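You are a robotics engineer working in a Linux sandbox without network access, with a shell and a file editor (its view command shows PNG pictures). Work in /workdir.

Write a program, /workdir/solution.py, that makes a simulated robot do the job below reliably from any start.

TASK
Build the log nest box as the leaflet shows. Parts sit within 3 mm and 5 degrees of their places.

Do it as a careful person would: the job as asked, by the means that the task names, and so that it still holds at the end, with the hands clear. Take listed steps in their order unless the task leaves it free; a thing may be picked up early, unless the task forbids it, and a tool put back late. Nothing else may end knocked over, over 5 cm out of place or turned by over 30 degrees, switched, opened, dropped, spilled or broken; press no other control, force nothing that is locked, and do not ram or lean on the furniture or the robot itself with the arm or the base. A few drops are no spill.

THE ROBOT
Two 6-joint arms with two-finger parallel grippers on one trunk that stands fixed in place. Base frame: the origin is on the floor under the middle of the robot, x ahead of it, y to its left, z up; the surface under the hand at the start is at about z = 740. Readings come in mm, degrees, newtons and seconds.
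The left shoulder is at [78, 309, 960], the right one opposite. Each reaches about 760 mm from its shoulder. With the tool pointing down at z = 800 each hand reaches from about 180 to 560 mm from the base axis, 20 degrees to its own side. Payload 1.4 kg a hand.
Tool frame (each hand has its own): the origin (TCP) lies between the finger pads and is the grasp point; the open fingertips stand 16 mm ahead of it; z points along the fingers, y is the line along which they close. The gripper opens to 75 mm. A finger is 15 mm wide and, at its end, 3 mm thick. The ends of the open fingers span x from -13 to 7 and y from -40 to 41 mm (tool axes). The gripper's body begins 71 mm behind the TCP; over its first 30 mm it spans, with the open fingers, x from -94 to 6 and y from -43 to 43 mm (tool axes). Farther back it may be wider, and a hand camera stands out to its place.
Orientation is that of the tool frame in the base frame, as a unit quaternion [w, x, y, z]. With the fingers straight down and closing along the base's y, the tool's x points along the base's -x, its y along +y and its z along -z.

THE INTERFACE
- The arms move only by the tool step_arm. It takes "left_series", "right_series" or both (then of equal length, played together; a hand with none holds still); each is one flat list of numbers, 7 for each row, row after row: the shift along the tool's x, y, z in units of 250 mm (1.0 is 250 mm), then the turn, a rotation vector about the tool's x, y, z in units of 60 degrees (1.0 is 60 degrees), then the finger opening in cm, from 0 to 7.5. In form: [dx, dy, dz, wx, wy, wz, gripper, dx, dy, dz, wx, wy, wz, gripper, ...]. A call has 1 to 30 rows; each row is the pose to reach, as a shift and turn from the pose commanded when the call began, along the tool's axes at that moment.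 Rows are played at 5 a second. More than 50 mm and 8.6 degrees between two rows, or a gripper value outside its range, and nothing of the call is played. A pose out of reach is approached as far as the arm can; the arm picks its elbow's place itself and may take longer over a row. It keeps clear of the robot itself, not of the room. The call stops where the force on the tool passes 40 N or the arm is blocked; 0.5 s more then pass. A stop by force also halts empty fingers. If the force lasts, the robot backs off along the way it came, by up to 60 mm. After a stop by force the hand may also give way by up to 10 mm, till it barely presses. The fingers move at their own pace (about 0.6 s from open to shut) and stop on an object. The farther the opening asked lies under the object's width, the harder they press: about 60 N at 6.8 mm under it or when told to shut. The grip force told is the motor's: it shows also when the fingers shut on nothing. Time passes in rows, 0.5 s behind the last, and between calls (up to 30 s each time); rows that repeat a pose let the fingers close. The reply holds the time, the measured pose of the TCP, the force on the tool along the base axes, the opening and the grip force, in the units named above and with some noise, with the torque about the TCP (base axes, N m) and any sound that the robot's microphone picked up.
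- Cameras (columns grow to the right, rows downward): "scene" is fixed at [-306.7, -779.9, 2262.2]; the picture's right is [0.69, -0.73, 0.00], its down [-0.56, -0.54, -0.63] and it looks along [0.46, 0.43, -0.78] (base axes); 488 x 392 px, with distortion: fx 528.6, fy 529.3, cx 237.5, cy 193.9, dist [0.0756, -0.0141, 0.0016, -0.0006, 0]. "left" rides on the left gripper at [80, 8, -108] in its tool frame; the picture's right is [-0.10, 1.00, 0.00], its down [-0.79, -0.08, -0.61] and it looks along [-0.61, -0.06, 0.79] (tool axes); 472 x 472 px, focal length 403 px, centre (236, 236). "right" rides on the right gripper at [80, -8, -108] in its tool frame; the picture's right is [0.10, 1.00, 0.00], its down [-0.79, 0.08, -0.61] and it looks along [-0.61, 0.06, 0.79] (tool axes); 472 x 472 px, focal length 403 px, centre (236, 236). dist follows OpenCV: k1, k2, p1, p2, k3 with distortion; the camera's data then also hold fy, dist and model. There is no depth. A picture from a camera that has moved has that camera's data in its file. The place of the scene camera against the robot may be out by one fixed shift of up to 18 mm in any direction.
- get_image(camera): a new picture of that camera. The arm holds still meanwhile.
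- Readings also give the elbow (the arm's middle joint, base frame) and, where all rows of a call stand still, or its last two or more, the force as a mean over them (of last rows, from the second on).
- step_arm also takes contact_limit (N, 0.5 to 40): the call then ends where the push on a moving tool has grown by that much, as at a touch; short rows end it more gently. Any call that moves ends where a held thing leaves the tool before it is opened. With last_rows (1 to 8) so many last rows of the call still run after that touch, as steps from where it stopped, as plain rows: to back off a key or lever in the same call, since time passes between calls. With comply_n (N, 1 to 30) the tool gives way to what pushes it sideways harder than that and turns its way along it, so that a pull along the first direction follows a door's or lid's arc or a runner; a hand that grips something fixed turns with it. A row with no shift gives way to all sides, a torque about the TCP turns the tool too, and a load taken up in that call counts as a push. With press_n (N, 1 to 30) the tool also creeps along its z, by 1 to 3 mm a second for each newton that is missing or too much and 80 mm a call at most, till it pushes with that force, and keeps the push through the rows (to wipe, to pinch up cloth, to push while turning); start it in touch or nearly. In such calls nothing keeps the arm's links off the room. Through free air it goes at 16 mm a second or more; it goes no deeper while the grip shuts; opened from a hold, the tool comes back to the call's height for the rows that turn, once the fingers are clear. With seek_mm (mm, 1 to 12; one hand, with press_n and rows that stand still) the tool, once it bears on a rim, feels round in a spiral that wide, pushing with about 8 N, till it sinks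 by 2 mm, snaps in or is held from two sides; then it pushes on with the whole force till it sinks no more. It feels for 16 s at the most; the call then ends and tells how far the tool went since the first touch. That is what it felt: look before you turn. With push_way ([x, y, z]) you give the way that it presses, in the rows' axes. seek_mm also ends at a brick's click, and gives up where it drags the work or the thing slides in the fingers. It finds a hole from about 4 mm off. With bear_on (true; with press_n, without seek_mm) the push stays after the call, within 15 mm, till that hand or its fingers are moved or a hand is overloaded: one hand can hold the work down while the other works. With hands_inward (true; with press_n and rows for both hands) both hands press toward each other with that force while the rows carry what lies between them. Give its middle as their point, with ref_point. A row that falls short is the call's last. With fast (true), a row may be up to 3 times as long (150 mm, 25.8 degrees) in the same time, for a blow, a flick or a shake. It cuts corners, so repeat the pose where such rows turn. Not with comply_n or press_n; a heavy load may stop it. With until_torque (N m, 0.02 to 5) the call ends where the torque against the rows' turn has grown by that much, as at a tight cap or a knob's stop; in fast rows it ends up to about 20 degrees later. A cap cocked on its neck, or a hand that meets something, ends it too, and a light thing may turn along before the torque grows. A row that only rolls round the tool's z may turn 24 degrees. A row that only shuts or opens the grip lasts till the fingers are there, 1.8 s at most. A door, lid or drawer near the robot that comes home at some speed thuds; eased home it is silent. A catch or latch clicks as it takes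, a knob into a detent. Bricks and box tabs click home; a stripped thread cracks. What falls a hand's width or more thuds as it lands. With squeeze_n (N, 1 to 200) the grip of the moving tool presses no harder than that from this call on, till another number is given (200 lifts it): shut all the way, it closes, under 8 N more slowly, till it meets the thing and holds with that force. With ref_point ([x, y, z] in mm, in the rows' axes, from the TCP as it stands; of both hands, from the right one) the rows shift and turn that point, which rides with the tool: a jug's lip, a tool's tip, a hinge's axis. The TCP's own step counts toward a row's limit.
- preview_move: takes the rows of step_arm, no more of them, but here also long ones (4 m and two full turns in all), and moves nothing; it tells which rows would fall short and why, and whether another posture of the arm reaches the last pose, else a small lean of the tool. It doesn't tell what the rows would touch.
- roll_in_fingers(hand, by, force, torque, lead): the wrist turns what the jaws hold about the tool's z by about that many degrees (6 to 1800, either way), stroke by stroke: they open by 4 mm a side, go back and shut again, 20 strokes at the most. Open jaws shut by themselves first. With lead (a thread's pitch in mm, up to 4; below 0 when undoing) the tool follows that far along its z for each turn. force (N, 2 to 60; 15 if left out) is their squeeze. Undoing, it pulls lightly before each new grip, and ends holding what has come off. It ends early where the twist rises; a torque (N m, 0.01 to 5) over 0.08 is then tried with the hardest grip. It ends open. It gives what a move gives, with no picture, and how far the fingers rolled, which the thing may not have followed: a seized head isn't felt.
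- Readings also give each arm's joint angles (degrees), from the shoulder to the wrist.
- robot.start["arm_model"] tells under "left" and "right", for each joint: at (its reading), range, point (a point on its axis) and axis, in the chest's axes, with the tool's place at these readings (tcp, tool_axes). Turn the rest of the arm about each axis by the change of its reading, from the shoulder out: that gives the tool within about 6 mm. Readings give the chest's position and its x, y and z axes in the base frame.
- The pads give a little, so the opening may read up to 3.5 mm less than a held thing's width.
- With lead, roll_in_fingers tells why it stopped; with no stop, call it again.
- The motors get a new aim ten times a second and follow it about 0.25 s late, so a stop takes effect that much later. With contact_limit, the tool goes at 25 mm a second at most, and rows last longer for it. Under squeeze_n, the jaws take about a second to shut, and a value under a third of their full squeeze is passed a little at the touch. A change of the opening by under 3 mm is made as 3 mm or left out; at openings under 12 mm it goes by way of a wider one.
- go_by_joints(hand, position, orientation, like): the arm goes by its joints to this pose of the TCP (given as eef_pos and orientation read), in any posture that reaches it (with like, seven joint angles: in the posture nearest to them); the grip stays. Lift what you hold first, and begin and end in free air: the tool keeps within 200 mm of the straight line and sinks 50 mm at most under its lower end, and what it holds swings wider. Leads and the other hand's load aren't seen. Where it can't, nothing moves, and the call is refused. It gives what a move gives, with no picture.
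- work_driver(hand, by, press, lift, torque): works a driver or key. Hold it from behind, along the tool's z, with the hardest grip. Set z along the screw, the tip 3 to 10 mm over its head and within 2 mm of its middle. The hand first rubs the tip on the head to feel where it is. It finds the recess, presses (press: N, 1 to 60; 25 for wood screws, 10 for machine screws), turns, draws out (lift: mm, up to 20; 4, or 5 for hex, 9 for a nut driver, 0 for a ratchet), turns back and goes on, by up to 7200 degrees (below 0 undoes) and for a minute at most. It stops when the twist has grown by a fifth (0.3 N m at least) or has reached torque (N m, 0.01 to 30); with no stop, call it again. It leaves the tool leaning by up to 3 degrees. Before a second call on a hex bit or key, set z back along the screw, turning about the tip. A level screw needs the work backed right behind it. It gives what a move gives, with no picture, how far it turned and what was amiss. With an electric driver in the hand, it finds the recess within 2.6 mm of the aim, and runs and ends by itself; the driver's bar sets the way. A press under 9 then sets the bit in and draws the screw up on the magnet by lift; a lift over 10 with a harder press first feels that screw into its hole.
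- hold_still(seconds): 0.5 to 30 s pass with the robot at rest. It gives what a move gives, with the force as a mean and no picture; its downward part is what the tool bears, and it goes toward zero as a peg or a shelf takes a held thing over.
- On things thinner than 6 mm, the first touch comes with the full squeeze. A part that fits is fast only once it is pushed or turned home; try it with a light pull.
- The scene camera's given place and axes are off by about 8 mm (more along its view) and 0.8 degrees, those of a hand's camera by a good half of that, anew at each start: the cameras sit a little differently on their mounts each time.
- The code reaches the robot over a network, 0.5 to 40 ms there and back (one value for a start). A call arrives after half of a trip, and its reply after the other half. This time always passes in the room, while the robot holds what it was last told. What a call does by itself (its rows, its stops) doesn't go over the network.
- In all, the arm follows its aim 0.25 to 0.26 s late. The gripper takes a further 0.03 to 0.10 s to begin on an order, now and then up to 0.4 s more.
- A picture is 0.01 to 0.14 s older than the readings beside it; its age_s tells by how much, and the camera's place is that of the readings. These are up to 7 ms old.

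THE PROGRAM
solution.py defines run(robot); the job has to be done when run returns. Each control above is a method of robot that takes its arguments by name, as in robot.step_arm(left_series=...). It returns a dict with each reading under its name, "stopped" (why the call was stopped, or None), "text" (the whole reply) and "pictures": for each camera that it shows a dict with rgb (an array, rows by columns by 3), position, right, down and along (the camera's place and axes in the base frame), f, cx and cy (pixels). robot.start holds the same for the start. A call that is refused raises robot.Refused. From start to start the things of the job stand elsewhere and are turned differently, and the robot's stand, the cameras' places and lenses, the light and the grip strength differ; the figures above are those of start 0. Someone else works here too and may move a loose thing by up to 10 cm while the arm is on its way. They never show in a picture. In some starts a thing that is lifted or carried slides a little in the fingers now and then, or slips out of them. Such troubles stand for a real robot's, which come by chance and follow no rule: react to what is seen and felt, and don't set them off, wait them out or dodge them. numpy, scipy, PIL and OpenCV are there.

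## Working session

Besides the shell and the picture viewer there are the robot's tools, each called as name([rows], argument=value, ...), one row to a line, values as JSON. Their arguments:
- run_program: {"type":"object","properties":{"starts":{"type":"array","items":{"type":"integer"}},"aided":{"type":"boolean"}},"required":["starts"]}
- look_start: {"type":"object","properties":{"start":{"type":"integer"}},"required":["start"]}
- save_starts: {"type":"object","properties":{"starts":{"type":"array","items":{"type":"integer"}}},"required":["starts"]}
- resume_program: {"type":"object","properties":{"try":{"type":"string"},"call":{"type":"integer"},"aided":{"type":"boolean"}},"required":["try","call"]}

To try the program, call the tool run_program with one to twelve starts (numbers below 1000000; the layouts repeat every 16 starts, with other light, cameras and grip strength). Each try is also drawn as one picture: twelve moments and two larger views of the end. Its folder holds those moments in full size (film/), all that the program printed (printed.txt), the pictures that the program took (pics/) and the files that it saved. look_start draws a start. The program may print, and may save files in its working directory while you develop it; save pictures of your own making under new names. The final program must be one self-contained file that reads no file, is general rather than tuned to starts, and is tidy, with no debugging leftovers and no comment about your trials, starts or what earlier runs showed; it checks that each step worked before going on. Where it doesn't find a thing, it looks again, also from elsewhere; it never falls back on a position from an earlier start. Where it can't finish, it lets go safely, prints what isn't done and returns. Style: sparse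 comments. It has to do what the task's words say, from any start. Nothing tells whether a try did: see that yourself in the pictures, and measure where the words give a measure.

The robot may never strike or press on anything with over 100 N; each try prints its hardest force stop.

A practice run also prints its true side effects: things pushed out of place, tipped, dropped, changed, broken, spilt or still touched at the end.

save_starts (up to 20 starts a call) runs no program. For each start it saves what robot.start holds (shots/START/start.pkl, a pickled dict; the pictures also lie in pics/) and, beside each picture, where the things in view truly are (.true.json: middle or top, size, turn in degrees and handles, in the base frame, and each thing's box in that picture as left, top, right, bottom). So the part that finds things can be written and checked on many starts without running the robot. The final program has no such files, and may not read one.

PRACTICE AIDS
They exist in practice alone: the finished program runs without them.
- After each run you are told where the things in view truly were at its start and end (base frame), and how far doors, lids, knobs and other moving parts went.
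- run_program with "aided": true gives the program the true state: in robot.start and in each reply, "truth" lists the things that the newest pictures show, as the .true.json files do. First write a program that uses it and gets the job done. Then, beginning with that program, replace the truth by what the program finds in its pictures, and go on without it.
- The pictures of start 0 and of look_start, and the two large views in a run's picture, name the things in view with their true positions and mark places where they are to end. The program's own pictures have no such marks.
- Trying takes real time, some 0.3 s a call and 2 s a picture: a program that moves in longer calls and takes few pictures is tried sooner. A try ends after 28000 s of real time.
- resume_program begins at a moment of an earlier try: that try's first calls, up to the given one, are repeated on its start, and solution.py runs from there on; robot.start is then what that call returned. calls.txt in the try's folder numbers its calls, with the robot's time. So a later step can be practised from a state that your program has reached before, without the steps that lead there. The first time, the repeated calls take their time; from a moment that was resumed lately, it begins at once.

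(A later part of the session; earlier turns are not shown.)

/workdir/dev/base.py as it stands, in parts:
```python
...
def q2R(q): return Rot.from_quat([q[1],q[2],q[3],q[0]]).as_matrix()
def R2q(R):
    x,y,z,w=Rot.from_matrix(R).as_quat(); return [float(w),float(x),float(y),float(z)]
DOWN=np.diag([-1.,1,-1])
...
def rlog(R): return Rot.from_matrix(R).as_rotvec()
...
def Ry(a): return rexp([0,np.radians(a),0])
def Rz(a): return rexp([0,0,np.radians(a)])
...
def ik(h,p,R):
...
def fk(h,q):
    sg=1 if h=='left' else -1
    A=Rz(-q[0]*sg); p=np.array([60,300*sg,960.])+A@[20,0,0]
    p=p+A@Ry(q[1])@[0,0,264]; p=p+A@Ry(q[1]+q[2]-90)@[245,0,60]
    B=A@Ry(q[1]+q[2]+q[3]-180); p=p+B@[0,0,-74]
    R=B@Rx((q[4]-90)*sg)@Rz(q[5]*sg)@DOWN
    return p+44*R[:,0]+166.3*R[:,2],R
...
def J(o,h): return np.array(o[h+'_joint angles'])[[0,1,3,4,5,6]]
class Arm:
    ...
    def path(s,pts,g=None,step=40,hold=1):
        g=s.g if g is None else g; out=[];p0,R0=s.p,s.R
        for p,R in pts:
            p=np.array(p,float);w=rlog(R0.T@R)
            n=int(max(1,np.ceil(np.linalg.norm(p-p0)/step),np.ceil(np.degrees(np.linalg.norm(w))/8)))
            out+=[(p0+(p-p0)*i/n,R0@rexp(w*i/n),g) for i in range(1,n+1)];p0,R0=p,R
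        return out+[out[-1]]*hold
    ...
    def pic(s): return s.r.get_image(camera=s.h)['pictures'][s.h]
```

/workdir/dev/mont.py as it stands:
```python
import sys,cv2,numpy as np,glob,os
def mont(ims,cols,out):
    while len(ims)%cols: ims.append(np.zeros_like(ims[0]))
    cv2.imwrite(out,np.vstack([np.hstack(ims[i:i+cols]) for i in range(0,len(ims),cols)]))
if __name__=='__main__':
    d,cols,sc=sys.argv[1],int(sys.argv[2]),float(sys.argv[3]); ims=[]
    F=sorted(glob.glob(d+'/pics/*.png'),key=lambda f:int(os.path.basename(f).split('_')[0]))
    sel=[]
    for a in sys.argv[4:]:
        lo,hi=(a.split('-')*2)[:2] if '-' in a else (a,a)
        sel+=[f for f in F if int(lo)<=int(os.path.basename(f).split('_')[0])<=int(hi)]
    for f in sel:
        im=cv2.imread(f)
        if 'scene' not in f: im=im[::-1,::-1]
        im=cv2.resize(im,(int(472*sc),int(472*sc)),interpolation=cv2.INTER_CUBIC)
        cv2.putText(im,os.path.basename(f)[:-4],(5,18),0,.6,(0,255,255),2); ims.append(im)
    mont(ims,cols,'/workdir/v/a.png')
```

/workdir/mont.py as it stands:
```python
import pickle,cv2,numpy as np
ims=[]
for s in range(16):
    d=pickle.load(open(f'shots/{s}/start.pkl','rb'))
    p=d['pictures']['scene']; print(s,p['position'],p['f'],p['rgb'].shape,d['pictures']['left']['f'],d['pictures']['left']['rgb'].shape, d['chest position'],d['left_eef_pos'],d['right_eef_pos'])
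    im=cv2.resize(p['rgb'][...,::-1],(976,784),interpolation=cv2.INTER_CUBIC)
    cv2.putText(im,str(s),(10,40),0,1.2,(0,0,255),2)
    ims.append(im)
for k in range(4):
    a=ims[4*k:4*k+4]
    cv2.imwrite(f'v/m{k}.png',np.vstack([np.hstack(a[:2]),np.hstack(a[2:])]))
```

View /workdir/v/lay.png

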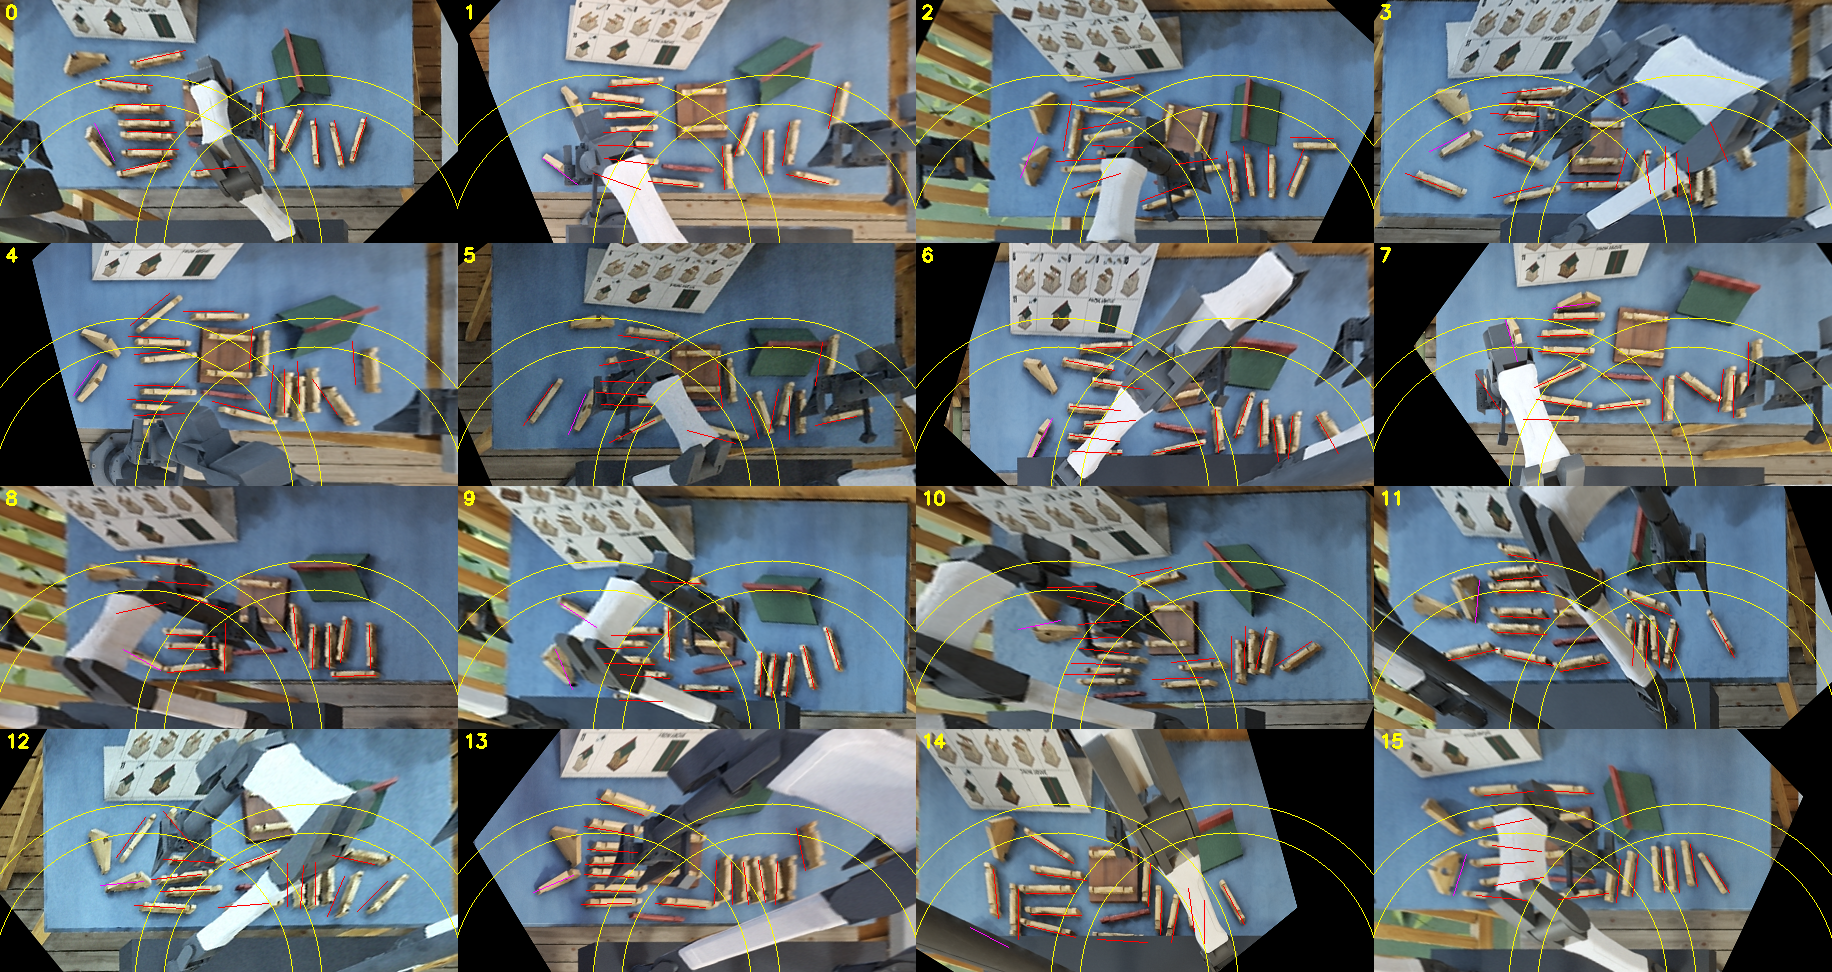

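View /workdir/v/a.png

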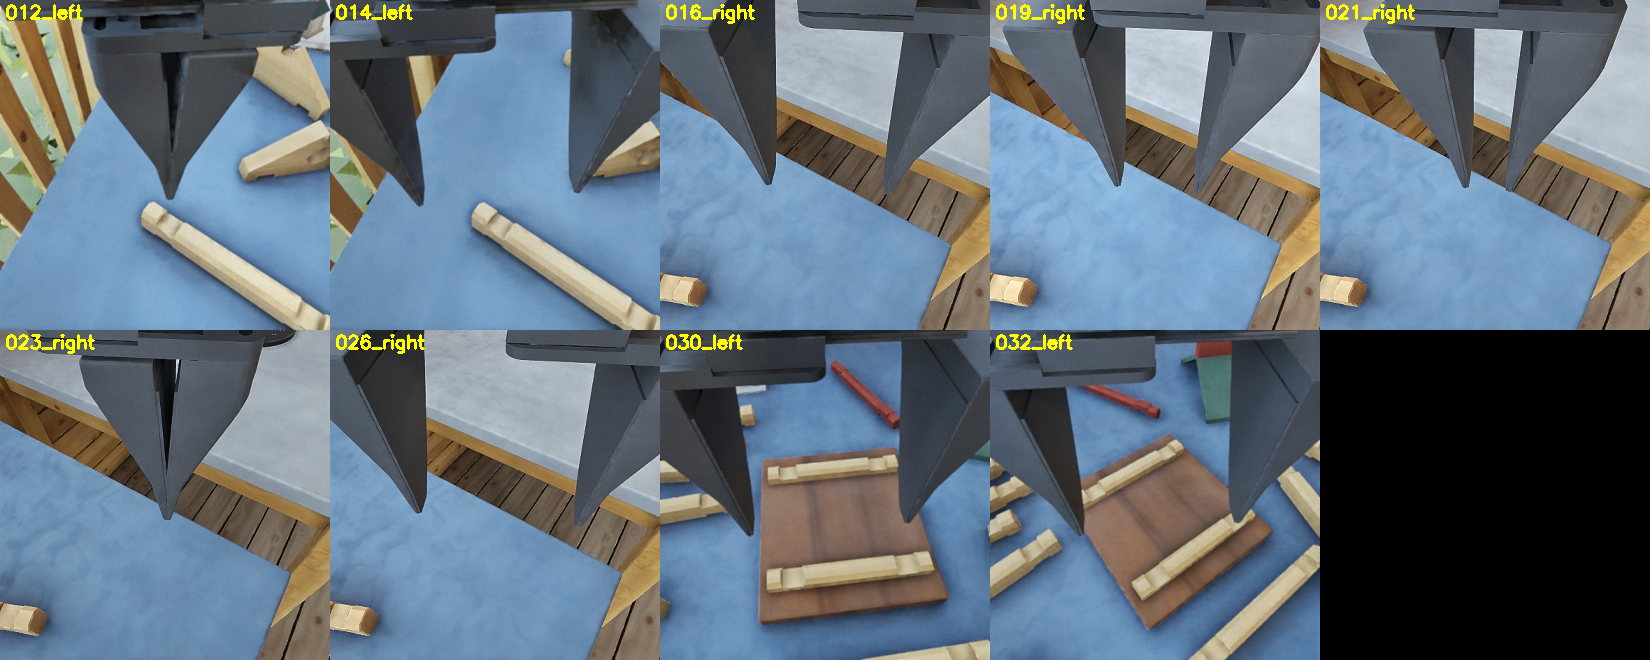

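```bash
cd /workdir; cat > dev/e4.py <<'E'
LOG=[]
def clean(o): return {k:v for k,v in o.items() if k not in('pictures','truth')}
def jgo(A,q,g=None,hold=1,speed=1.,quiet=True):
    g=A.g if g is None else g
    q0=ik(A.h,A.p,A.R);n=1
    while True:
        P=[fk(A.h,q0+(q-q0)*i/n) for i in range(n+1)]
        if all(np.linalg.norm(a[0]-b[0])<48*speed and np.degrees(np.linalg.norm(rlog(a[1].T@b[1])))<8.3*speed for a,b in zip(P,P[1:])): break
        n+=1
    rows=[(p,R,g) for p,R in P[1:]];rows+=[rows[-1]]*hold
    t=time.time()
    for i in range(0,len(rows),30): o=A.rows(rows[i:i+30],quiet=quiet)
    LOG.append(dict(tag='move',h=A.h,q=q,o=clean(o),n=len(rows),t=time.time()-t))
    return o
def snap(A,tag):
    t=time.time();p=A.pic(); LOG.append(dict(tag=tag,h=A.h,pic={k:v for k,v in p.items() if k!='rgb'},png=cv2.imencode('.png',p['rgb'])[1],o=clean(A.o),q=ik(A.h,A.p,A.R),t=time.time()-t))
def polar(h,az,r,z,pitch):
    sg=1 if h=='left' else -1;A=Rz(az*sg)
    return np.array([60,300*sg,z])+A@[r,0,0],A@Ry(-pitch)@DOWN
def run(robot):
    t0=time.time()
    import os
    print(os.getcwd(),os.path.exists('/workdir/dev'),os.cpu_count(),t0)
    L=Arm(robot,'left');R=Arm(robot,'right')
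    for A in (L,R):
        p,M=polar(A.h,35,240,1000,0);t=time.time()
        o=robot.go_by_joints(hand=A.h,position=[float(v) for v in p],orientation=R2q(M));A.p,A.R,A.o=p,M,o
        print(o['text'][:300],time.time()-t,J(o,A.h)-ik(A.h,p,M))
    for A in (L,R):
        for az,r,z,pitch in [(50,200,1000,0),(0,200,1000,0),(-50,200,1000,0),(-55,350,985,0),(-20,350,985,0),(15,350,985,0),(45,350,985,0),(28,480,960,20),(-3,480,960,20),(-35,480,960,20)]:
            q=ik(A.h,*polar(A.h,az,r,z,pitch));jgo(A,q,g=0,hold=2);snap(A,'survey')
        q=ik(A.h,*polar(A.h,-25,420,870,15));jgo(A,q,g=1.8,hold=2);snap(A,'fine')
        rng=np.random.default_rng(1);lag=np.array([.3,.95,.65,.5,.45,.45])
        for i in range(14):
            m=J(A.o,A.h);d=rng.normal(size=6)*(.3 if i%2 else .8);o=jgo(A,m+d+lag*np.sign(d),hold=1+2*(i%4>1));LOG[-1]['want']=m+d
            if A is L: snap(A,'fine')
        jgo(A,ik(A.h,*polar(A.h,35,240,1000,0)))
    t=time.time();a=np.random.rand(300,300)
    for i in range(200): (a*a+a).sum()
    print('cpu',time.time()-t,'total',time.time()-t0,A.o['clock'])
    pickle.dump(LOG,open('log.pkl','wb'))
E
cat dev/base.py dev/e4.py > solution.py; cd dev; python3 -c "
exec(open('../solution.py').read())
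for a in [(50,200,1000,0),(-55,350,985,0),(28,480,960,20),(-25,420,870,15),(35,240,1000,0)]: print(ik('left',*polar('left',*a)))
import pickle
for s in range(16):
    st=pickle.load(open(f'../shots/{s}/start.pkl','rb'));print(st['left_eef_pos'],st['right_eef_pos'],st['left_orientation'])
"
```

```text
[-50.    -6.   105.73  80.27  90.     0.  ]
[55.   27.97 68.47 83.56 90.    0.  ]
[-28.    40.06  54.85  65.09  90.    -0.  ]
[25.   31.61 88.58 44.81 90.    0.  ]
[-35.     2.67  97.32  80.01  90.     0.  ]
[281.0, 435.6, 991.7] [349.3, -181.5, 960.1] [-0.001, -0.003, 1.0, 0.006]
[292.2, 412.8, 957.8] [348.1, -241.2, 959.6] [-0.005, -0.001, 1.0, 0.005]
[310.3, 373.0, 958.5] [259.3, -295.7, 986.0] [-0.002, -0.003, 1.0, 0.005]
[275.0, 448.3, 957.6] [307.9, -125.7, 959.7] [-0.003, -0.002, 1.0, 0.004]
[280.6, 440.1, 960.3] [350.9, -180.5, 960.5] [-0.004, -0.003, 1.0, 0.006]
[296.4, 405.2, 958.1] [279.8, -182.2, 1013.0] [-0.003, -0.002, 1.0, 0.006]
[272.5, -10.6, 961.7] [304.7, -411.1, 959.9] [0.002, 0.002, 1.0, -0.004]
[307.7, 381.4, 959.4] [307.2, -246.0, 1019.9] [-0.003, -0.003, 1.0, 0.006]
[301.1, 389.4, 958.9] [306.2, -331.0, 959.2] [-0.008, -0.002, 1.0, 0.005]
[303.3, 384.0, 956.6] [316.9, -340.0, 959.2] [-0.008, -0.002, 1.0, 0.004]
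[290.7, 419.3, 993.6] [332.8, -273.6, 959.6] [-0.003, -0.002, 1.0, 0.007]
[272.5, 452.7, 958.5] [254.0, -471.2, 1021.7] [0.001, -0.002, 1.0, 0.001]
[299.7, 396.0, 958.8] [323.8, -304.7, 1020.4] [-0.007, 0.0, 1.0, 0.007]
[276.2, 445.5, 957.8] [304.4, -133.3, 980.4] [-0.005, -0.001, 1.0, 0.005]
[239.9, 488.5, 1016.8] [317.8, -103.8, 959.8] [-0.002, -0.002, 1.0, 0.008]
[270.5, 453.5, 1010.3] [354.3, -174.5, 959.5] [0.002, 0.0, 1.0, 0.008]
```

run_program(starts=[0,2,5,12], aided=true)

```text
start 0: the program ran to its end; ended at 82 s after 90 calls; force stops 0; side effects: none; picture: runs/006_start0/film.png
truly, at the start (base frame, mm): nest box floor middle [591.0, 58.0, 755.0], turned 94.0 degrees; long log middle [373.0, 283.0, 754.0], turned -78.0 degrees; long log middle [428.0, 264.0, 754.0], turned -90.0 degrees; short log middle [576.0, -117.0, 754.0], turned -5.0 degrees; short log middle [443.0, -163.0, 754.0], turned -1.0 degrees; long log middle [488.0, 268.0, 754.0], turned -92.0 degrees; long log middle [530.0, 275.0, 754.0], turned -91.0 degrees; short log middle [501.0, -232.0, 754.0], turned -24.0 degrees; short log middle [467.0, -460.0, 754.0], turned 163.0 degrees; long log middle [583.0, 306.0, 754.0], turned -91.0 degrees; long log middle [754.0, 235.0, 754.0], turned 102.0 degrees; short log middle [459.0, -311.0, 754.0], turned 4.0 degrees; short log middle [454.0, -387.0, 754.0], turned 13.0 degrees; long log middle [661.0, 353.0, 754.0], turned -96.0 degrees; long log middle [360.0, 27.0, 754.0], turned -85.0 degrees; holed gable middle [453.0, 433.0, 772.0], turned 28.0 degrees
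truly, at the end (base frame, mm): nest box floor middle [591.0, 58.0, 755.0], turned 94.0 degrees; long log middle [373.0, 283.0, 754.0], turned -78.0 degrees; long log middle [428.0, 264.0, 754.0], turned -90.0 degrees; short log middle [576.0, -117.0, 754.0], turned -5.0 degrees; short log middle [443.0, -163.0, 754.0], turned -1.0 degrees; long log middle [488.0, 268.0, 754.0], turned -92.0 degrees; long log middle [530.0, 275.0, 754.0], turned -91.0 degrees; short log middle [467.0, -460.0, 754.0], turned 163.0 degrees; long log middle [583.0, 306.0, 754.0], turned -91.0 degrees; long log middle [754.0, 235.0, 754.0], turned 102.0 degrees; short log middle [459.0, -311.0, 754.0], turned 4.0 degrees; short log middle [454.0, -387.0, 754.0], turned 13.0 degrees; long log middle [661.0, 353.0, 754.0], turned -96.0 degrees; long log middle [360.0, 27.0, 754.0], turned -85.0 degrees; holed gable middle [453.0, 433.0, 772.0], turned 28.0 degrees; plain gable middle [739.0, 483.0, 772.0], turned 110.0 degrees
/workdir/runs/006_start0 True 2 1798440806.712774
clock: 0.9
left_eef_pos: [259.9, 440.3, 999.0]
left_orientation: [0.003, -0.296, 0.955, 0.003]
left_ft_force: [2.2, 0.3, 0.2]
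left_ft_torque: [0.02, 0.01, 0.0]
left_gripper_width: 75.1
left_gripper_force: 0.1
left_joint angles: [-34.8, 3.2, 0.0, 96.9, 79.5, 90.3, -0.4]
left_elbow: [89.2, 320.0, 1223 1.4813923835754395 [ 0.2   0.53 -0.42 -0.51  0.3  -0.4 ]
clock: 2.3
left_eef_pos: [259.6, 440.1, 999.0]
left_orientation: [0.002, -0.296, 0.955, 0.004]
left_ft_force: [1.9, 0.5, 0.3]
left_ft_torque: [0.05, -0.04, -0.03]
left_gripper_width: 75.1
left_gripper_force: 0.1
left_joint angles: [-34.8, 3.2, 0.0, 97.0, 79.6, 90.4, -0.4]
left_elbow: [89.2, 320.0, 1 2.1849942207336426 [ 0.3   0.53 -0.42 -0.61  0.    0.4 ]
cpu 0.013926982879638672 total 154.28879189491272 82.3

start 2: the program ran to its end; ended at 80 s after 90 calls; force stops 0; side effects: none; picture: runs/006_start2/film.png
truly, at the start (base frame, mm): nest box floor middle [523.0, -124.0, 755.0], turned 168.0 degrees; long log middle [510.0, 271.0, 754.0], turned 171.0 degrees; long log middle [316.0, 169.0, 754.0], turned -73.0 degrees; short log middle [384.0, -182.0, 754.0], turned 98.0 degrees; short log middle [345.0, -297.0, 754.0], turned 7.0 degrees; long log middle [390.0, 222.0, 754.0], turned -86.0 degrees; long log middle [437.0, 94.0, 754.0], turned -93.0 degrees; short log middle [363.0, -355.0, 754.0], turned -172.0 degrees; short log middle [359.0, -433.0, 754.0], turned 0.0 degrees; long log middle [662.0, 123.0, 754.0], turned 100.0 degrees; long log middle [511.0, 144.0, 754.0], turned 100.0 degrees; short log middle [467.0, -586.0, 754.0], turned -91.0 degrees; short log middle [358.0, -528.0, 754.0], turned -22.0 degrees; long log middle [595.0, 140.0, 754.0], turned -92.0 degrees; long log middle [275.0, -66.0, 754.0], turned -70.0 degrees; holed gable middle [398.0, 404.0, 772.0], turned -23.0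 degrees
truly, at the end (base frame, mm): nest box floor middle [523.0, -124.0, 755.0], turned 168.0 degrees; long log middle [510.0, 271.0, 754.0], turned 171.0 degrees; long log middle [316.0, 169.0, 754.0], turned -73.0 degrees; short log middle [345.0, -297.0, 754.0], turned 7.0 degrees; long log middle [390.0, 222.0, 754.0], turned -86.0 degrees; long log middle [437.0, 94.0, 754.0], turned -93.0 degrees; short log middle [363.0, -355.0, 754.0], turned -172.0 degrees; short log middle [359.0, -433.0, 754.0], turned 0.0 degrees; long log middle [662.0, 123.0, 754.0], turned 100.0 degrees; long log middle [511.0, 144.0, 754.0], turned 100.0 degrees; short log middle [467.0, -586.0, 754.0], turned -91.0 degrees; short log middle [358.0, -528.0, 754.0], turned -22.0 degrees; long log middle [595.0, 140.0, 754.0], turned -92.0 degrees; long log middle [275.0, -66.0, 754.0], turned -70.0 degrees; holed gable middle [398.0, 404.0, 772.0], turned -23.0 degrees; plain gable middle [588.0, 377.0, 772.0], turned -16.0 degrees
/workdir/runs/006_start2 True 2 1798440806.907418
clock: 1.0
left_eef_pos: [255.8, 438.0, 994.8]
left_orientation: [-0.007, -0.296, 0.955, 0.0]
left_ft_force: [1.5, -0.1, -1.5]
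left_ft_torque: [0.07, -0.01, 0.01]
left_gripper_width: 75.0
left_gripper_force: 0.1
left_joint angles: [-34.9, 3.2, 0.0, 98.1, 79.5, 90.3, -0.4]
left_elbow: [89.1, 320.0, 1 1.6431963443756104 [ 0.1   0.53  0.78 -0.51  0.3  -0.4 ]
clock: 2.1
left_eef_pos: [255.9, 438.0, 994.8]
left_orientation: [-0.008, -0.297, 0.955, 0.001]
left_ft_force: [-0.2, -0.2, -1.1]
left_ft_torque: [0.05, -0.02, 0.0]
left_gripper_width: 75.0
left_gripper_force: 0.0
left_joint angles: [-34.8, 3.2, 0.0, 98.1, 79.5, 90.4, -0.4]
left_elbow: [89.1, 320.0, 1.8102946281433105 [ 0.2  -0.27  0.38 -0.41  0.3   0.1 ]
cpu 0.012178897857666016 total 153.33510565757751 80.2

start 5: the program ran to its end; ended at 80 s after 90 calls; force stops 0; side effects: none; picture: runs/006_start5/film.png
truly, at the start (base frame, mm): nest box floor middle [480.0, 0.0, 755.0], turned -90.0 degrees; long log middle [290.0, 190.0, 754.0], turned -64.0 degrees; long log middle [383.0, 520.0, 754.0], turned -35.0 degrees; short log middle [449.0, -118.0, 754.0], turned 7.0 degrees; short log middle [336.0, -230.0, 754.0], turned 17.0 degrees; long log middle [381.0, 210.0, 754.0], turned -92.0 degrees; long log middle [422.0, 229.0, 754.0], turned -93.0 degrees; short log middle [526.0, -464.0, 754.0], turned 171.0 degrees; short log middle [365.0, -306.0, 754.0], turned 167.0 degrees; long log middle [462.0, 213.0, 754.0], turned 89.0 degrees; long log middle [535.0, 219.0, 754.0], turned -80.0 degrees; short log middle [338.0, -360.0, 754.0], turned 1.0 degrees; short log middle [328.0, -523.0, 754.0], turned 102.0 degrees; long log middle [615.0, 151.0, 754.0], turned -97.0 degrees; long log middle [271.0, -88.0, 754.0], turned -104.0 degrees; holed gable middle [350.0, 384.0, 772.0], turned -24.0 degrees
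truly, at the end (base frame, mm): nest box floor middle [480.0, 0.0, 755.0], turned -90.0 degrees; long log middle [290.0, 190.0, 754.0], turned -64.0 degrees; long log middle [383.0, 520.0, 754.0], turned -35.0 degrees; short log middle [449.0, -118.0, 754.0], turned 7.0 degrees; short log middle [336.0, -230.0, 754.0], turned 17.0 degrees; long log middle [422.0, 229.0, 754.0], turned -93.0 degrees; short log middle [526.0, -464.0, 754.0], turned 171.0 degrees; short log middle [365.0, -306.0, 754.0], turned 167.0 degrees; long log middle [462.0, 213.0, 754.0], turned 89.0 degrees; long log middle [535.0, 219.0, 754.0], turned -80.0 degrees; short log middle [338.0, -360.0, 754.0], turned 1.0 degrees; short log middle [328.0, -523.0, 754.0], turned 102.0 degrees; long log middle [615.0, 151.0, 754.0], turned -97.0 degrees; long log middle [271.0, -88.0, 754.0], turned -104.0 degrees; holed gable middle [350.0, 384.0, 772.0], turned -24.0 degrees; plain gable middle [650.0, 359.0, 772.0], turned 91.0 degrees
/workdir/runs/006_start5 True 2 1798440806.9626932
clock: 0.9
left_eef_pos: [256.7, 437.9, 995.4]
left_orientation: [-0.006, -0.297, 0.955, 0.0]
left_ft_force: [-0.7, -0.6, -0.8]
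left_ft_torque: [0.04, -0.04, -0.05]
left_gripper_width: 75.1
left_gripper_force: 0.0
left_joint angles: [-34.9, 3.3, 0.0, 97.8, 79.5, 90.2, -0.3]
left_elbow: [89.1, 320.1, 1.5016319751739502 [ 0.1   0.63  0.48 -0.51  0.2  -0.3 ]
clock: 2.3
left_eef_pos: [256.1, 438.0, 995.6]
left_orientation: [-0.007, -0.297, 0.955, 0.0]
left_ft_force: [-0.5, -0.2, -0.6]
left_ft_torque: [0.03, -0.02, -0.03]
left_gripper_width: 75.1
left_gripper_force: 0.0
left_joint angles: [-35.0, 3.3, 0.0, 97.8, 79.7, 90.2, -0.3]
left_elbow: [89.1, 320.1, 2.2144901752471924 [ 0.2   0.53 -0.42 -0.11  0.6   0.4 ]
cpu 0.012330770492553711 total 151.28714632987976 80.2

start 12: the program ran to its end; ended at 79 s after 90 calls; force stops 0; side effects: none; picture: runs/006_start12/film.png
truly, at the start (base frame, mm): nest box floor middle [656.0, -115.0, 755.0], turned 96.0 degrees; long log middle [327.0, 242.0, 754.0], turned 86.0 degrees; long log middle [384.0, 153.0, 754.0], turned -88.0 degrees; short log middle [405.0, -206.0, 754.0], turned 1.0 degrees; short log middle [397.0, -257.0, 754.0], turned -5.0 degrees; long log middle [433.0, 183.0, 754.0], turned -84.0 degrees; long log middle [488.0, 141.0, 754.0], turned -94.0 degrees; short log middle [409.0, -304.0, 754.0], turned -1.0 degrees; short log middle [493.0, -436.0, 754.0], turned 78.0 degrees; long log middle [569.0, 341.0, 754.0], turned 144.0 degrees; long log middle [594.0, 172.0, 754.0], turned -140.0 degrees; short log middle [364.0, -376.0, 754.0], turned -22.0 degrees; short log middle [364.0, -504.0, 754.0], turned 136.0 degrees; long log middle [491.0, -85.0, 754.0], turned 111.0 degrees; long log middle [332.0, -53.0, 754.0], turned -86.0 degrees; holed gable middle [409.0, 373.0, 772.0], turned 96.0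 degrees
truly, at the end (base frame, mm): nest box floor middle [656.0, -115.0, 755.0], turned 96.0 degrees; long log middle [327.0, 242.0, 754.0], turned 86.0 degrees; long log middle [384.0, 153.0, 754.0], turned -88.0 degrees; short log middle [405.0, -206.0, 754.0], turned 1.0 degrees; short log middle [397.0, -257.0, 754.0], turned -5.0 degrees; long log middle [433.0, 183.0, 754.0], turned -84.0 degrees; long log middle [488.0, 141.0, 754.0], turned -94.0 degrees; short log middle [409.0, -304.0, 754.0], turned -1.0 degrees; short log middle [493.0, -436.0, 754.0], turned 78.0 degrees; long log middle [569.0, 341.0, 754.0], turned 144.0 degrees; long log middle [594.0, 172.0, 754.0], turned -140.0 degrees; short log middle [364.0, -376.0, 754.0], turned -22.0 degrees; short log middle [364.0, -504.0, 754.0], turned 136.0 degrees; long log middle [491.0, -85.0, 754.0], turned 111.0 degrees; long log middle [332.0, -53.0, 754.0], turned -86.0 degrees; holed gable middle [409.0, 373.0, 772.0], turned 96.0 degrees
/workdir/runs/006_start12 True 2 1798440806.927843
clock: 0.9
left_eef_pos: [256.0, 438.0, 995.4]
left_orientation: [-0.006, -0.294, 0.956, 0.0]
left_ft_force: [-0.5, -1.3, -1.3]
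left_ft_torque: [0.06, 0.0, -0.05]
left_gripper_width: 75.0
left_gripper_force: 0.1
left_joint angles: [-34.8, 3.2, 0.0, 98.0, 79.5, 90.3, -0.6]
left_elbow: [88.1, 320.2, 1 1.5606367588043213 [ 0.2   0.53  0.68 -0.51  0.3  -0.6 ]
clock: 2.0
left_eef_pos: [256.0, 438.1, 995.5]
left_orientation: [-0.007, -0.294, 0.956, 0.002]
left_ft_force: [0.0, 0.3, -1.9]
left_ft_torque: [0.03, 0.04, -0.04]
left_gripper_width: 75.0
left_gripper_force: 0.0
left_joint angles: [-34.8, 3.2, 0.0, 98.0, 79.5, 90.4, -0.6]
left_elbow: [88.1, 320.2,  1.7318332195281982 [ 0.2   0.53 -0.52 -0.01  0.1  -0.1 ]
cpu 0.012301921844482422 total 151.13261032104492 79.3
```

```bash
cd /workdir; ls runs; head -c 1500 runs/*start0/printed.txt | tail -12
```

```text
002_start1
003_start0
004_start3
005_start3
006_start0
006_start12
006_start2
006_start5
left_joint angles: [-34.8, 3.2, 0.0, 96.9, 79.5, 90.3, -0.4]
left_elbow: [89.2, 320.0, 1223 1.4813923835754395 [ 0.2   0.53 -0.42 -0.51  0.3  -0.4 ]
clock: 2.3
left_eef_pos: [259.6, 440.1, 999.0]
left_orientation: [0.002, -0.296, 0.955, 0.004]
left_ft_force: [1.9, 0.5, 0.3]
left_ft_torque: [0.05, -0.04, -0.03]
left_gripper_width: 75.1
left_gripper_force: 0.1
left_joint angles: [-34.8, 3.2, 0.0, 97.0, 79.6, 90.4, -0.4]
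left_elbow: [89.2, 320.0, 1 2.1849942207336426 [ 0.3   0.53 -0.42 -0.61  0.    0.4 ]
cpu 0.013926982879638672 total 154.28879189491272 82.3
```

```bash
cd /workdir/dev; cat > a1.py <<'E'
from vis0 import *
from mont import mont
for s in (0,2,5,12):
    LOG=pickle.load(open(f'../runs/006_start{s}/log.pkl','rb'))
    E={'left':[],'right':[]};B={'left':[],'right':[]};prev={}
    for l in LOG:
        if l['tag']!='move': continue
        h=l['h'];o=l['o'];m=ik(h,np.array(o[h+'_eef_pos']),q2R(o[h+'_orientation']));mj=J(o,h)
        if 'want' in l:
            E[h].append(np.r_[mj-l['want']])
            if s==0 and h=='left': print(l['n'],'d',l['want']-prev[h],'err',mj-l['want'],'lag',mj-l['q'])
        elif h in prev:
            B[h].append((np.sign(mj-prev[h]),mj-l['q']))
            if s==0 and h=='left': print(l['n'],'big',mj-prev[h],'lag',mj-l['q'],m-mj,round(l['t'],1))
        prev[h]=mj
    for h in E: print(s,h,'rms',np.sqrt(np.mean(np.square(E[h]),0)),'lag+',np.array([np.mean([b[j] for a,b in B[h] if a[j]>0] or [0]) for j in range(6)]),'lag-',np.array([np.mean([b[j] for a,b in B[h] if a[j]<0] or [0]) for j in range(6)]))
LOG=pickle.load(open(f'../runs/006_start12/log.pkl','rb'))
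mont([cv2.resize(cv2.imdecode(l['png'],1)[::-1,::-1,::-1],None,fx=.75,fy=.75,interpolation=cv2.INTER_AREA) for l in LOG if l['tag']=='survey'],5,'../v/a.png')
E
python3 a1.py; head -5 ../runs/006_start0/calls.txt; du -sh ../runs/006_start0; df -h /workdir | tail -1
```

```text
9 big [49.3  0.1  0.2  0.1 -0.4 -0.5] lag [-0.4   0.3  -0.03 -0.37 -0.3  -0.4 ] [-0.02  0.05 -0.04  0.09 -0.04 -0.02] 3.4
9 big [50.1 -0.5  0.1  0.2  0.1  0.1] lag [-0.3  -0.2   0.07 -0.17 -0.2  -0.3 ] [ 0.   -0.04  0.01 -0.02 -0.02  0.1 ] 3.5
6 big [  5.   33.5 -36.3   2.6   0.1   0.4] lag [-0.3  -0.67  1.03 -0.86 -0.1   0.1 ] [ 0.   -0.04 -0.05  0.02  0.01  0.09] 2.6
7 big [-34.7   0.4  -0.3   0.2   0.2   0. ] lag [ 0.   -0.27  0.73 -0.66  0.1   0.1 ] [ 0.04 -0.02  0.08 -0.06  0.05  0.02] 2.8
7 big [-35.1   0.2  -0.2   0.1   0.1   0.1] lag [-0.1  -0.07  0.53 -0.56  0.2   0.2 ] [ 0.02 -0.07  0.09 -0.06  0.01  0.  ] 2.8
6 big [-30.   -0.1  -0.1   0.1   0.    0. ] lag [-0.1  -0.17  0.43 -0.46  0.2   0.2 ] [-0.07 -0.06  0.06  0.   -0.03 -0.08] 2.5
6 big [ 17.1  11.5 -13.4 -17.7  -0.1  -0.2] lag [ 0.   -0.76  0.65  0.31  0.1   0.  ] [ 0.01  0.18 -0.36  0.27 -0.02  0.07] 2.5
8 big [31.   0.2 -0.6 -0.3 -0.3 -0.1] lag [-0.   -0.56  0.05  0.01 -0.2  -0.1 ] [-0.    0.05  0.04  0.01  0.02 -0.02] 3.1
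8 big [31.8  0.   0.1  0.1 -0.1  0. ] lag [-0.2  -0.56  0.15  0.11 -0.3  -0.1 ] [-0.03 -0.08  0.25 -0.22  0.   -0.07] 3.1
5 big [ -9.7  -6.9  33.3 -20.2   0.2   0. ] lag [ 0.1   0.99 -0.28  0.19 -0.1  -0.1 ] [ 0.04 -0.08  0.03 -0.01 -0.05 -0.01] 2.2
2 d [ 0.28  0.66  0.26 -1.04  0.72  0.36] err [ 0.12 -0.16  0.54 -0.56 -0.02  0.04] lag [-0.18 -1.11 -0.11 -0.06 -0.47 -0.41]
2 d [-0.16  0.17  0.11  0.09  0.01  0.16] err [-0.14  0.43  0.39  0.41  0.19  0.04] lag [ 0.16 -0.52 -0.26 -0.09 -0.26 -0.41]
4 d [-0.59 -0.13 -0.39  0.48  0.03 -0.23] err [-0.01  0.03 -0.31  0.52  0.27  0.03] lag [ 0.29  0.98  0.34  0.02 -0.18  0.48]
4 d [-0.23 -0.08  0.   -0.08  0.39  0.3 ] err [-0.07 -0.02  0.1  -0.12  0.21  0.2 ] lag [ 0.23  0.93 -0.55  0.38 -0.24 -0.25]
2 d [-2.17 -1.51 -0.14 -0.34  0.17  0.17] err [-0.13 -0.09 -0.16 -0.26  0.23  0.13] lag [ 0.17  0.86  0.49  0.24 -0.22 -0.32]
2 d [ 0.64 -0.33 -0.11  0.61  0.19  0.2 ] err [-0.14  0.03 -0.49  0.49  0.01 -0.1 ] lag [-0.44  0.98  0.16 -0.01 -0.44 -0.55]
4 d [-0.41 -1.32  0.13  0.09 -0.98 -0.55] err [ 0.01 -0.28  0.47  0.31 -0.32 -0.05] lag [ 0.31  0.67 -0.18 -0.19  0.13  0.4 ]
4 d [-0.02 -0.28 -0.03  0.03  0.01 -0.15] err [-0.08 -0.02 -0.17  0.37  0.19  0.15] lag [ 0.22  0.93  0.48 -0.13 -0.26  0.6 ]
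2 d [ 0.47  0.71  0.26 -0.65  0.59 -0.4 ] err [ 0.03  0.39  0.24 -0.35  0.11 -0.1 ] lag [-0.27 -0.56 -0.41  0.15 -0.34  0.35]
2 d [ 0.26 -0.32  0.27 -0.01 -0.37 -0.09] err [ 0.24  0.12  0.53 -0.29 -0.13 -0.11] lag [-0.06  1.07 -0.12  0.21  0.32  0.34]
4 d [ 0.04  0.22 -0.79 -0.89  0.16 -0.37] err [ 0.06  0.28 -0.61 -0.01  0.14  0.07] lag [-0.24 -0.67  0.04  0.49 -0.31  0.52]
4 d [ 0.07  0.23 -0.49  0.08  0.37 -0.09] err [ 0.03  0.47 -0.31  0.42  0.03 -0.01] lag [-0.27 -0.48  0.34 -0.08 -0.42  0.44]
2 d [-0.65  0.6   0.2   0.72 -0.28 -1.19] err [-0.15  0.4   0.1   0.38 -0.32 -0.11] lag [ 0.15 -0.55 -0.55 -0.12  0.13  0.34]
2 d [-0.03 -0.13  0.23  0.06 -0.49 -0.36] err [-0.17 -0.07 -0.03  0.44 -0.21 -0.04] lag [ 0.13  0.88 -0.68 -0.06  0.24  0.41]
11 big [-57.  -29.2   8.8  33.8  -0.4   1.8] lag [ 0.2   0.73 -0.42 -0.31  0.4  -0.4 ] [-0.07 -0.08  0.03 -0.09  0.04 -0.03] 4.2
0 left rms [0.12 0.26 0.37 0.38 0.2  0.1 ] lag+ [-0.2  -0.34 -0.1  -0.41 -0.02 -0.1 ] lag- [ 0.02  0.34  0.57  0.17 -0.06 -0.17]
0 right rms [0.11 0.21 0.2  0.3  0.22 0.11] lag+ [-0.05 -0.41  0.   -0.3   0.03  0.15] lag- [ 0.06  0.17  0.33  0.09 -0.06 -0.3 ]
2 left rms [0.14 0.27 0.48 0.35 0.2  0.23] lag+ [-0.35  0.31  0.39 -0.15  0.17  0.55] lag- [ 0.62  0.14  0.11 -0.45 -0.12 -0.2 ]
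2 right rms [0.12 0.36 0.21 0.32 0.14 0.14] lag+ [ 0.02 -0.1  -0.12 -0.29  0.2   0.15] lag- [ 0.02  0.11  0.18  0.01 -0.27  0.15]
5 left rms [0.13 0.29 0.35 0.29 0.22 0.17] lag+ [-0.1  -0.38 -0.02 -0.19  0.02  0.08] lag- [ 0.2   0.13  0.39 -0.1  -0.08 -0.14]
5 right rms [0.13 0.23 0.52 0.23 0.17 0.1 ] lag+ [-0.1  -0.07  0.17 -0.33  0.    0.37] lag- [ 0.16  0.02 -0.12  0.15 -0.12 -0.3 ]
12 left rms [0.09 0.23 0.31 0.31 0.13 0.11] lag+ [-0.22 -0.24 -0.04 -0.06  0.25  0.12] lag- [ 0.1   0.19  0.07 -0.07 -0.04 -0.15]
12 right rms [0.11 0.18 0.31 0.34 0.17 0.18] lag+ [-0.22 -0.32  0.05 -0.06  0.15  0.05] lag- [ 0.04  0.02  0.29 -0.04 -0.25 -0.28]
1 0.9 s go_by_joints
2 2.3 s go_by_joints
3 3.6 s step_arm
4 3.6 s get_image
5 6.0 s step_arm
28M	../runs/006_start0
/dev/vda        252G  2.1G   80G   3% /
```

View /workdir/v/a.png

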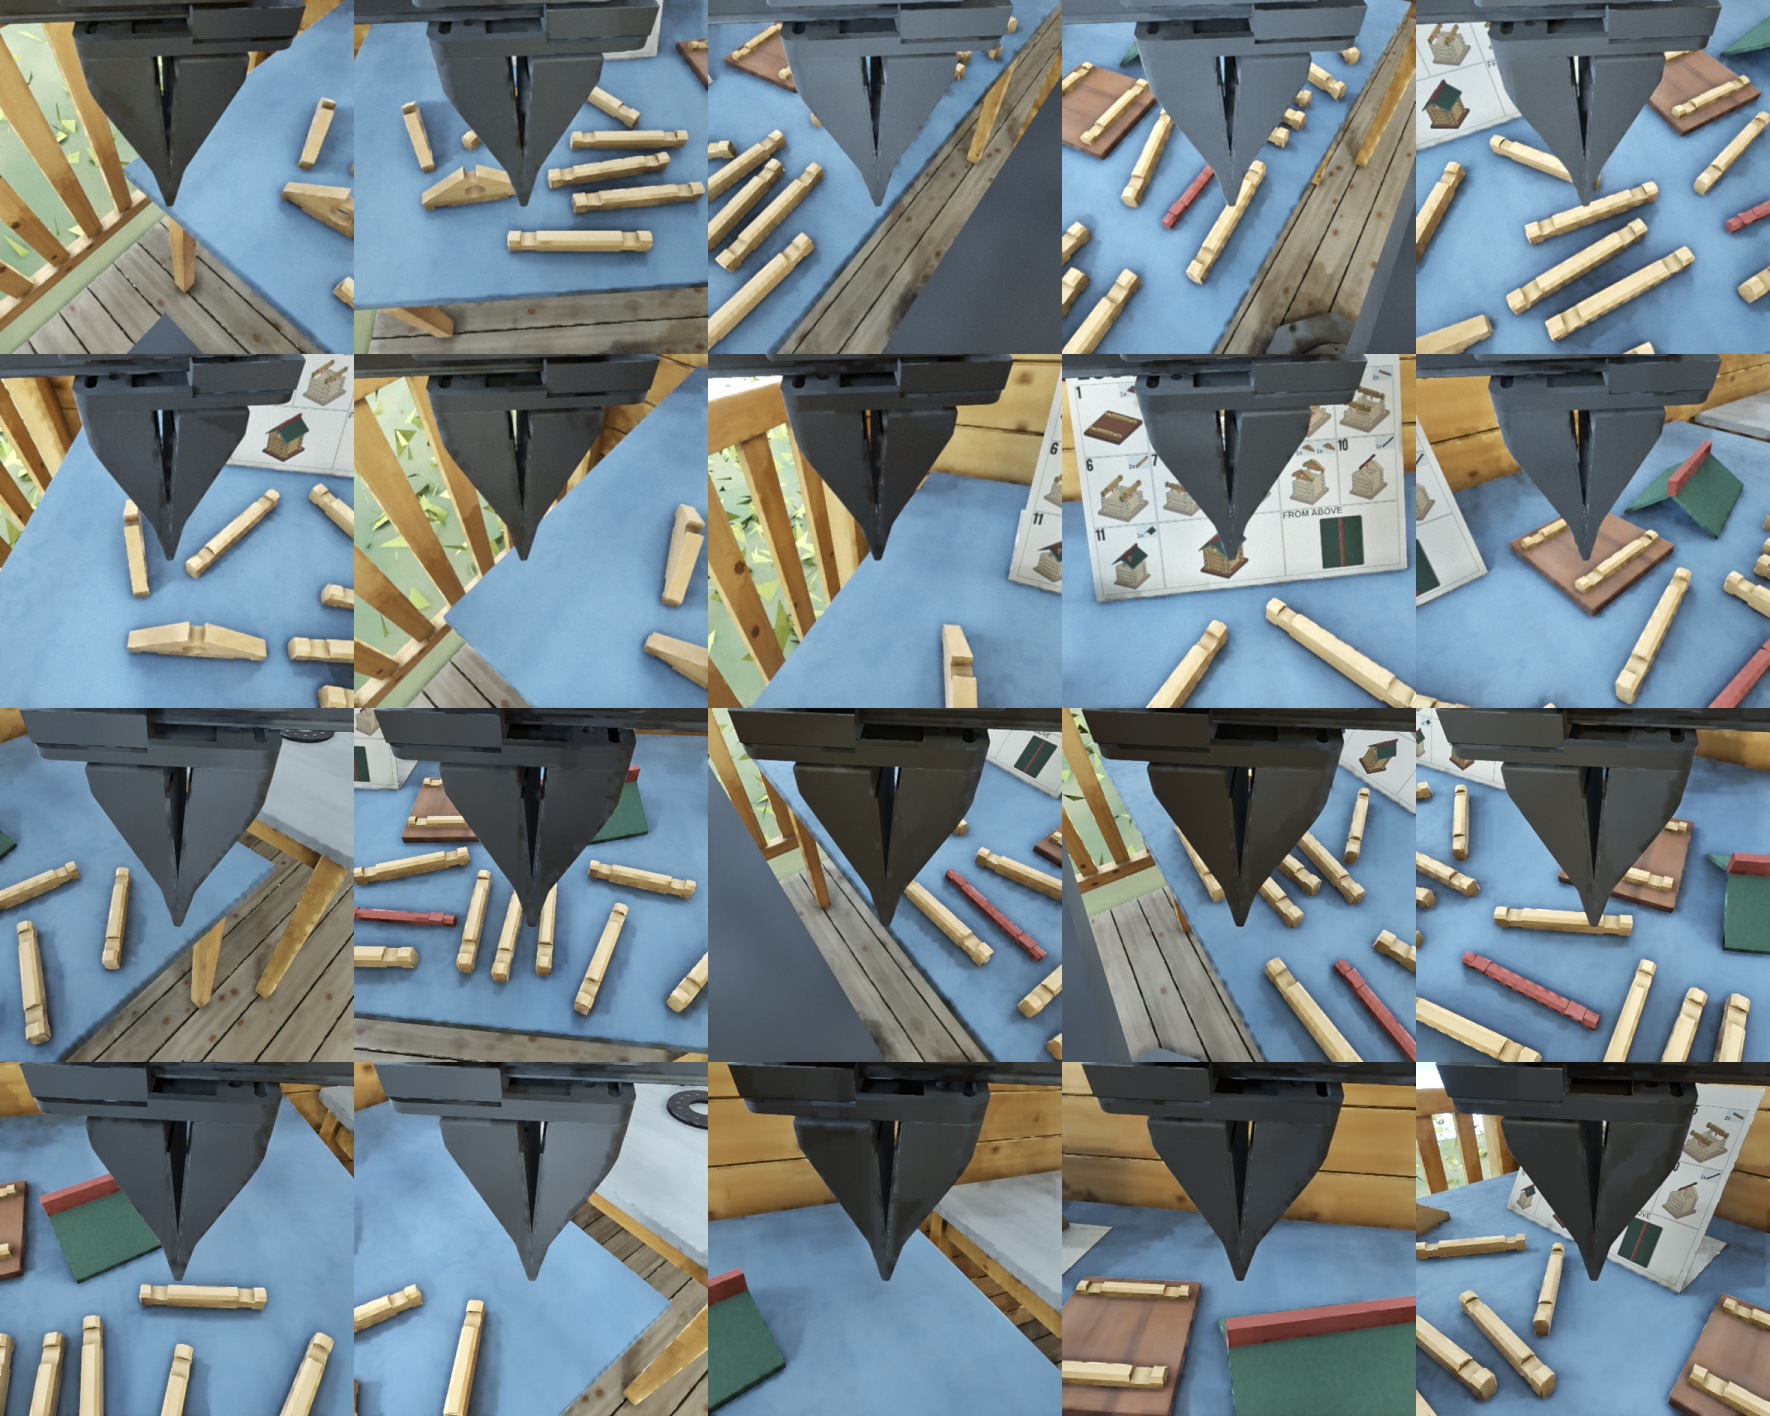

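```bash
cd /workdir; cat > dev/e5.py <<'E'
LOG=[]
def polar(h,az,r,z,pitch):
    sg=1 if h=='left' else -1;A=Rz(az*sg)
    return np.array([60,300*sg,z])+A@[r,0,0],A@Ry(-pitch)@DOWN
def both(robot,AA,QQ,tag,**kw):
    args={}
    for A,Q in zip(AA,QQ):
        rows=[]
        for q in Q:
            p,R=fk(A.h,q);rows+=list(A.R.T@(p-A.p)/250)+list(np.degrees(rlog(A.R.T@R))/60)+[1.8]
        A.p,A.R,A.q=p,R,q;args[A.h+'_series']=[float(v) for v in rows]
    o=robot.step_arm(**args)
    for A in AA: A.m=J(o,A.h);A.mp=np.array(o[A.h+'_eef_pos'])
    LOG.append(dict(tag=tag,q=[A.q for A in AA],m=[A.m for A in AA],mp=[A.mp for A in AA],**kw))
def run(robot):
    AA=[Arm(robot,'left'),Arm(robot,'right')]
    for A in AA:
        p,M=polar(A.h,-10,440,880,15)
        o=robot.go_by_joints(hand=A.h,position=[float(v) for v in p],orientation=R2q(M));A.p,A.R,A.q,A.m=p,M,ik(A.h,p,M),J(o,A.h)
    for sg,n in((1,26),(-1,36)):
        for i in range(n): both(robot,AA,[[A.q+sg*.12] for A in AA],'ramp')
    lag=np.array([.25,.8,.45,.35,.3,.4]);rng=np.random.default_rng(2)
    for var in 'ABCDE':
        for i in range(14):
            W=[A.m+rng.normal(size=6)*.5 for A in AA];QQ=[]
            for A,w in zip(AA,W):
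                s=np.sign(w-A.m)
                if var in'AB': n=4 if var=='A' else 12;Q=[A.q+(w+lag*s-A.q)*(k+1)/n for k in range(n)]
                if var=='C': Q=[w+lag*a*(-1)**k for k,a in enumerate(np.r_[np.linspace(4,1,10),0])]
                if var=='D': Q=[w+lag*a*(-1)**(k//2) for k,a in enumerate(np.r_[np.linspace(2.4,.9,14),0])]
                if var=='E': Q=[w+lag*a*(-1)**k*np.array([1,1,-1,1,1,1]) for k,a in enumerate(np.r_[np.linspace(3,1.2,6),0])]
                QQ.append(Q)
            both(robot,AA,QQ,var,want=W)
    pickle.dump(LOG,open('log.pkl','wb'))
E
cat dev/base.py dev/e5.py > solution.py; cat > dev/a2.py <<'E'
from base import *
import sys,glob
for f in sorted(glob.glob(f'../runs/{sys.argv[1]}_*/log.pkl')):
    LOG=pickle.load(open(f,'rb'));print(f)
    R=[l for l in LOG if l['tag']=='ramp']
    if R and f==sorted(glob.glob(f'../runs/{sys.argv[1]}_*/log.pkl'))[0]:
        for j in range(6): print(j+1,' '.join('%d'%round(10*(l['m'][0][j]-R[0]['m'][0][j])) for l in R))
    for var in sorted(set(l['tag'] for l in LOG)-{'ramp'}):
        for a,h in enumerate(('left','right')):
            E=np.array([l['m'][a]-l['want'][a] for l in LOG if l['tag']==var]);P=np.array([Rz(10 if a==0 else -10)@(l['mp'][a]-fk(h,l['want'][a])[0]) for l in LOG if l['tag']==var])
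            print(var,h[0],E.std(0),'mean',E.mean(0),'pos',P.std(0))
E
```

```text
(no output)
```

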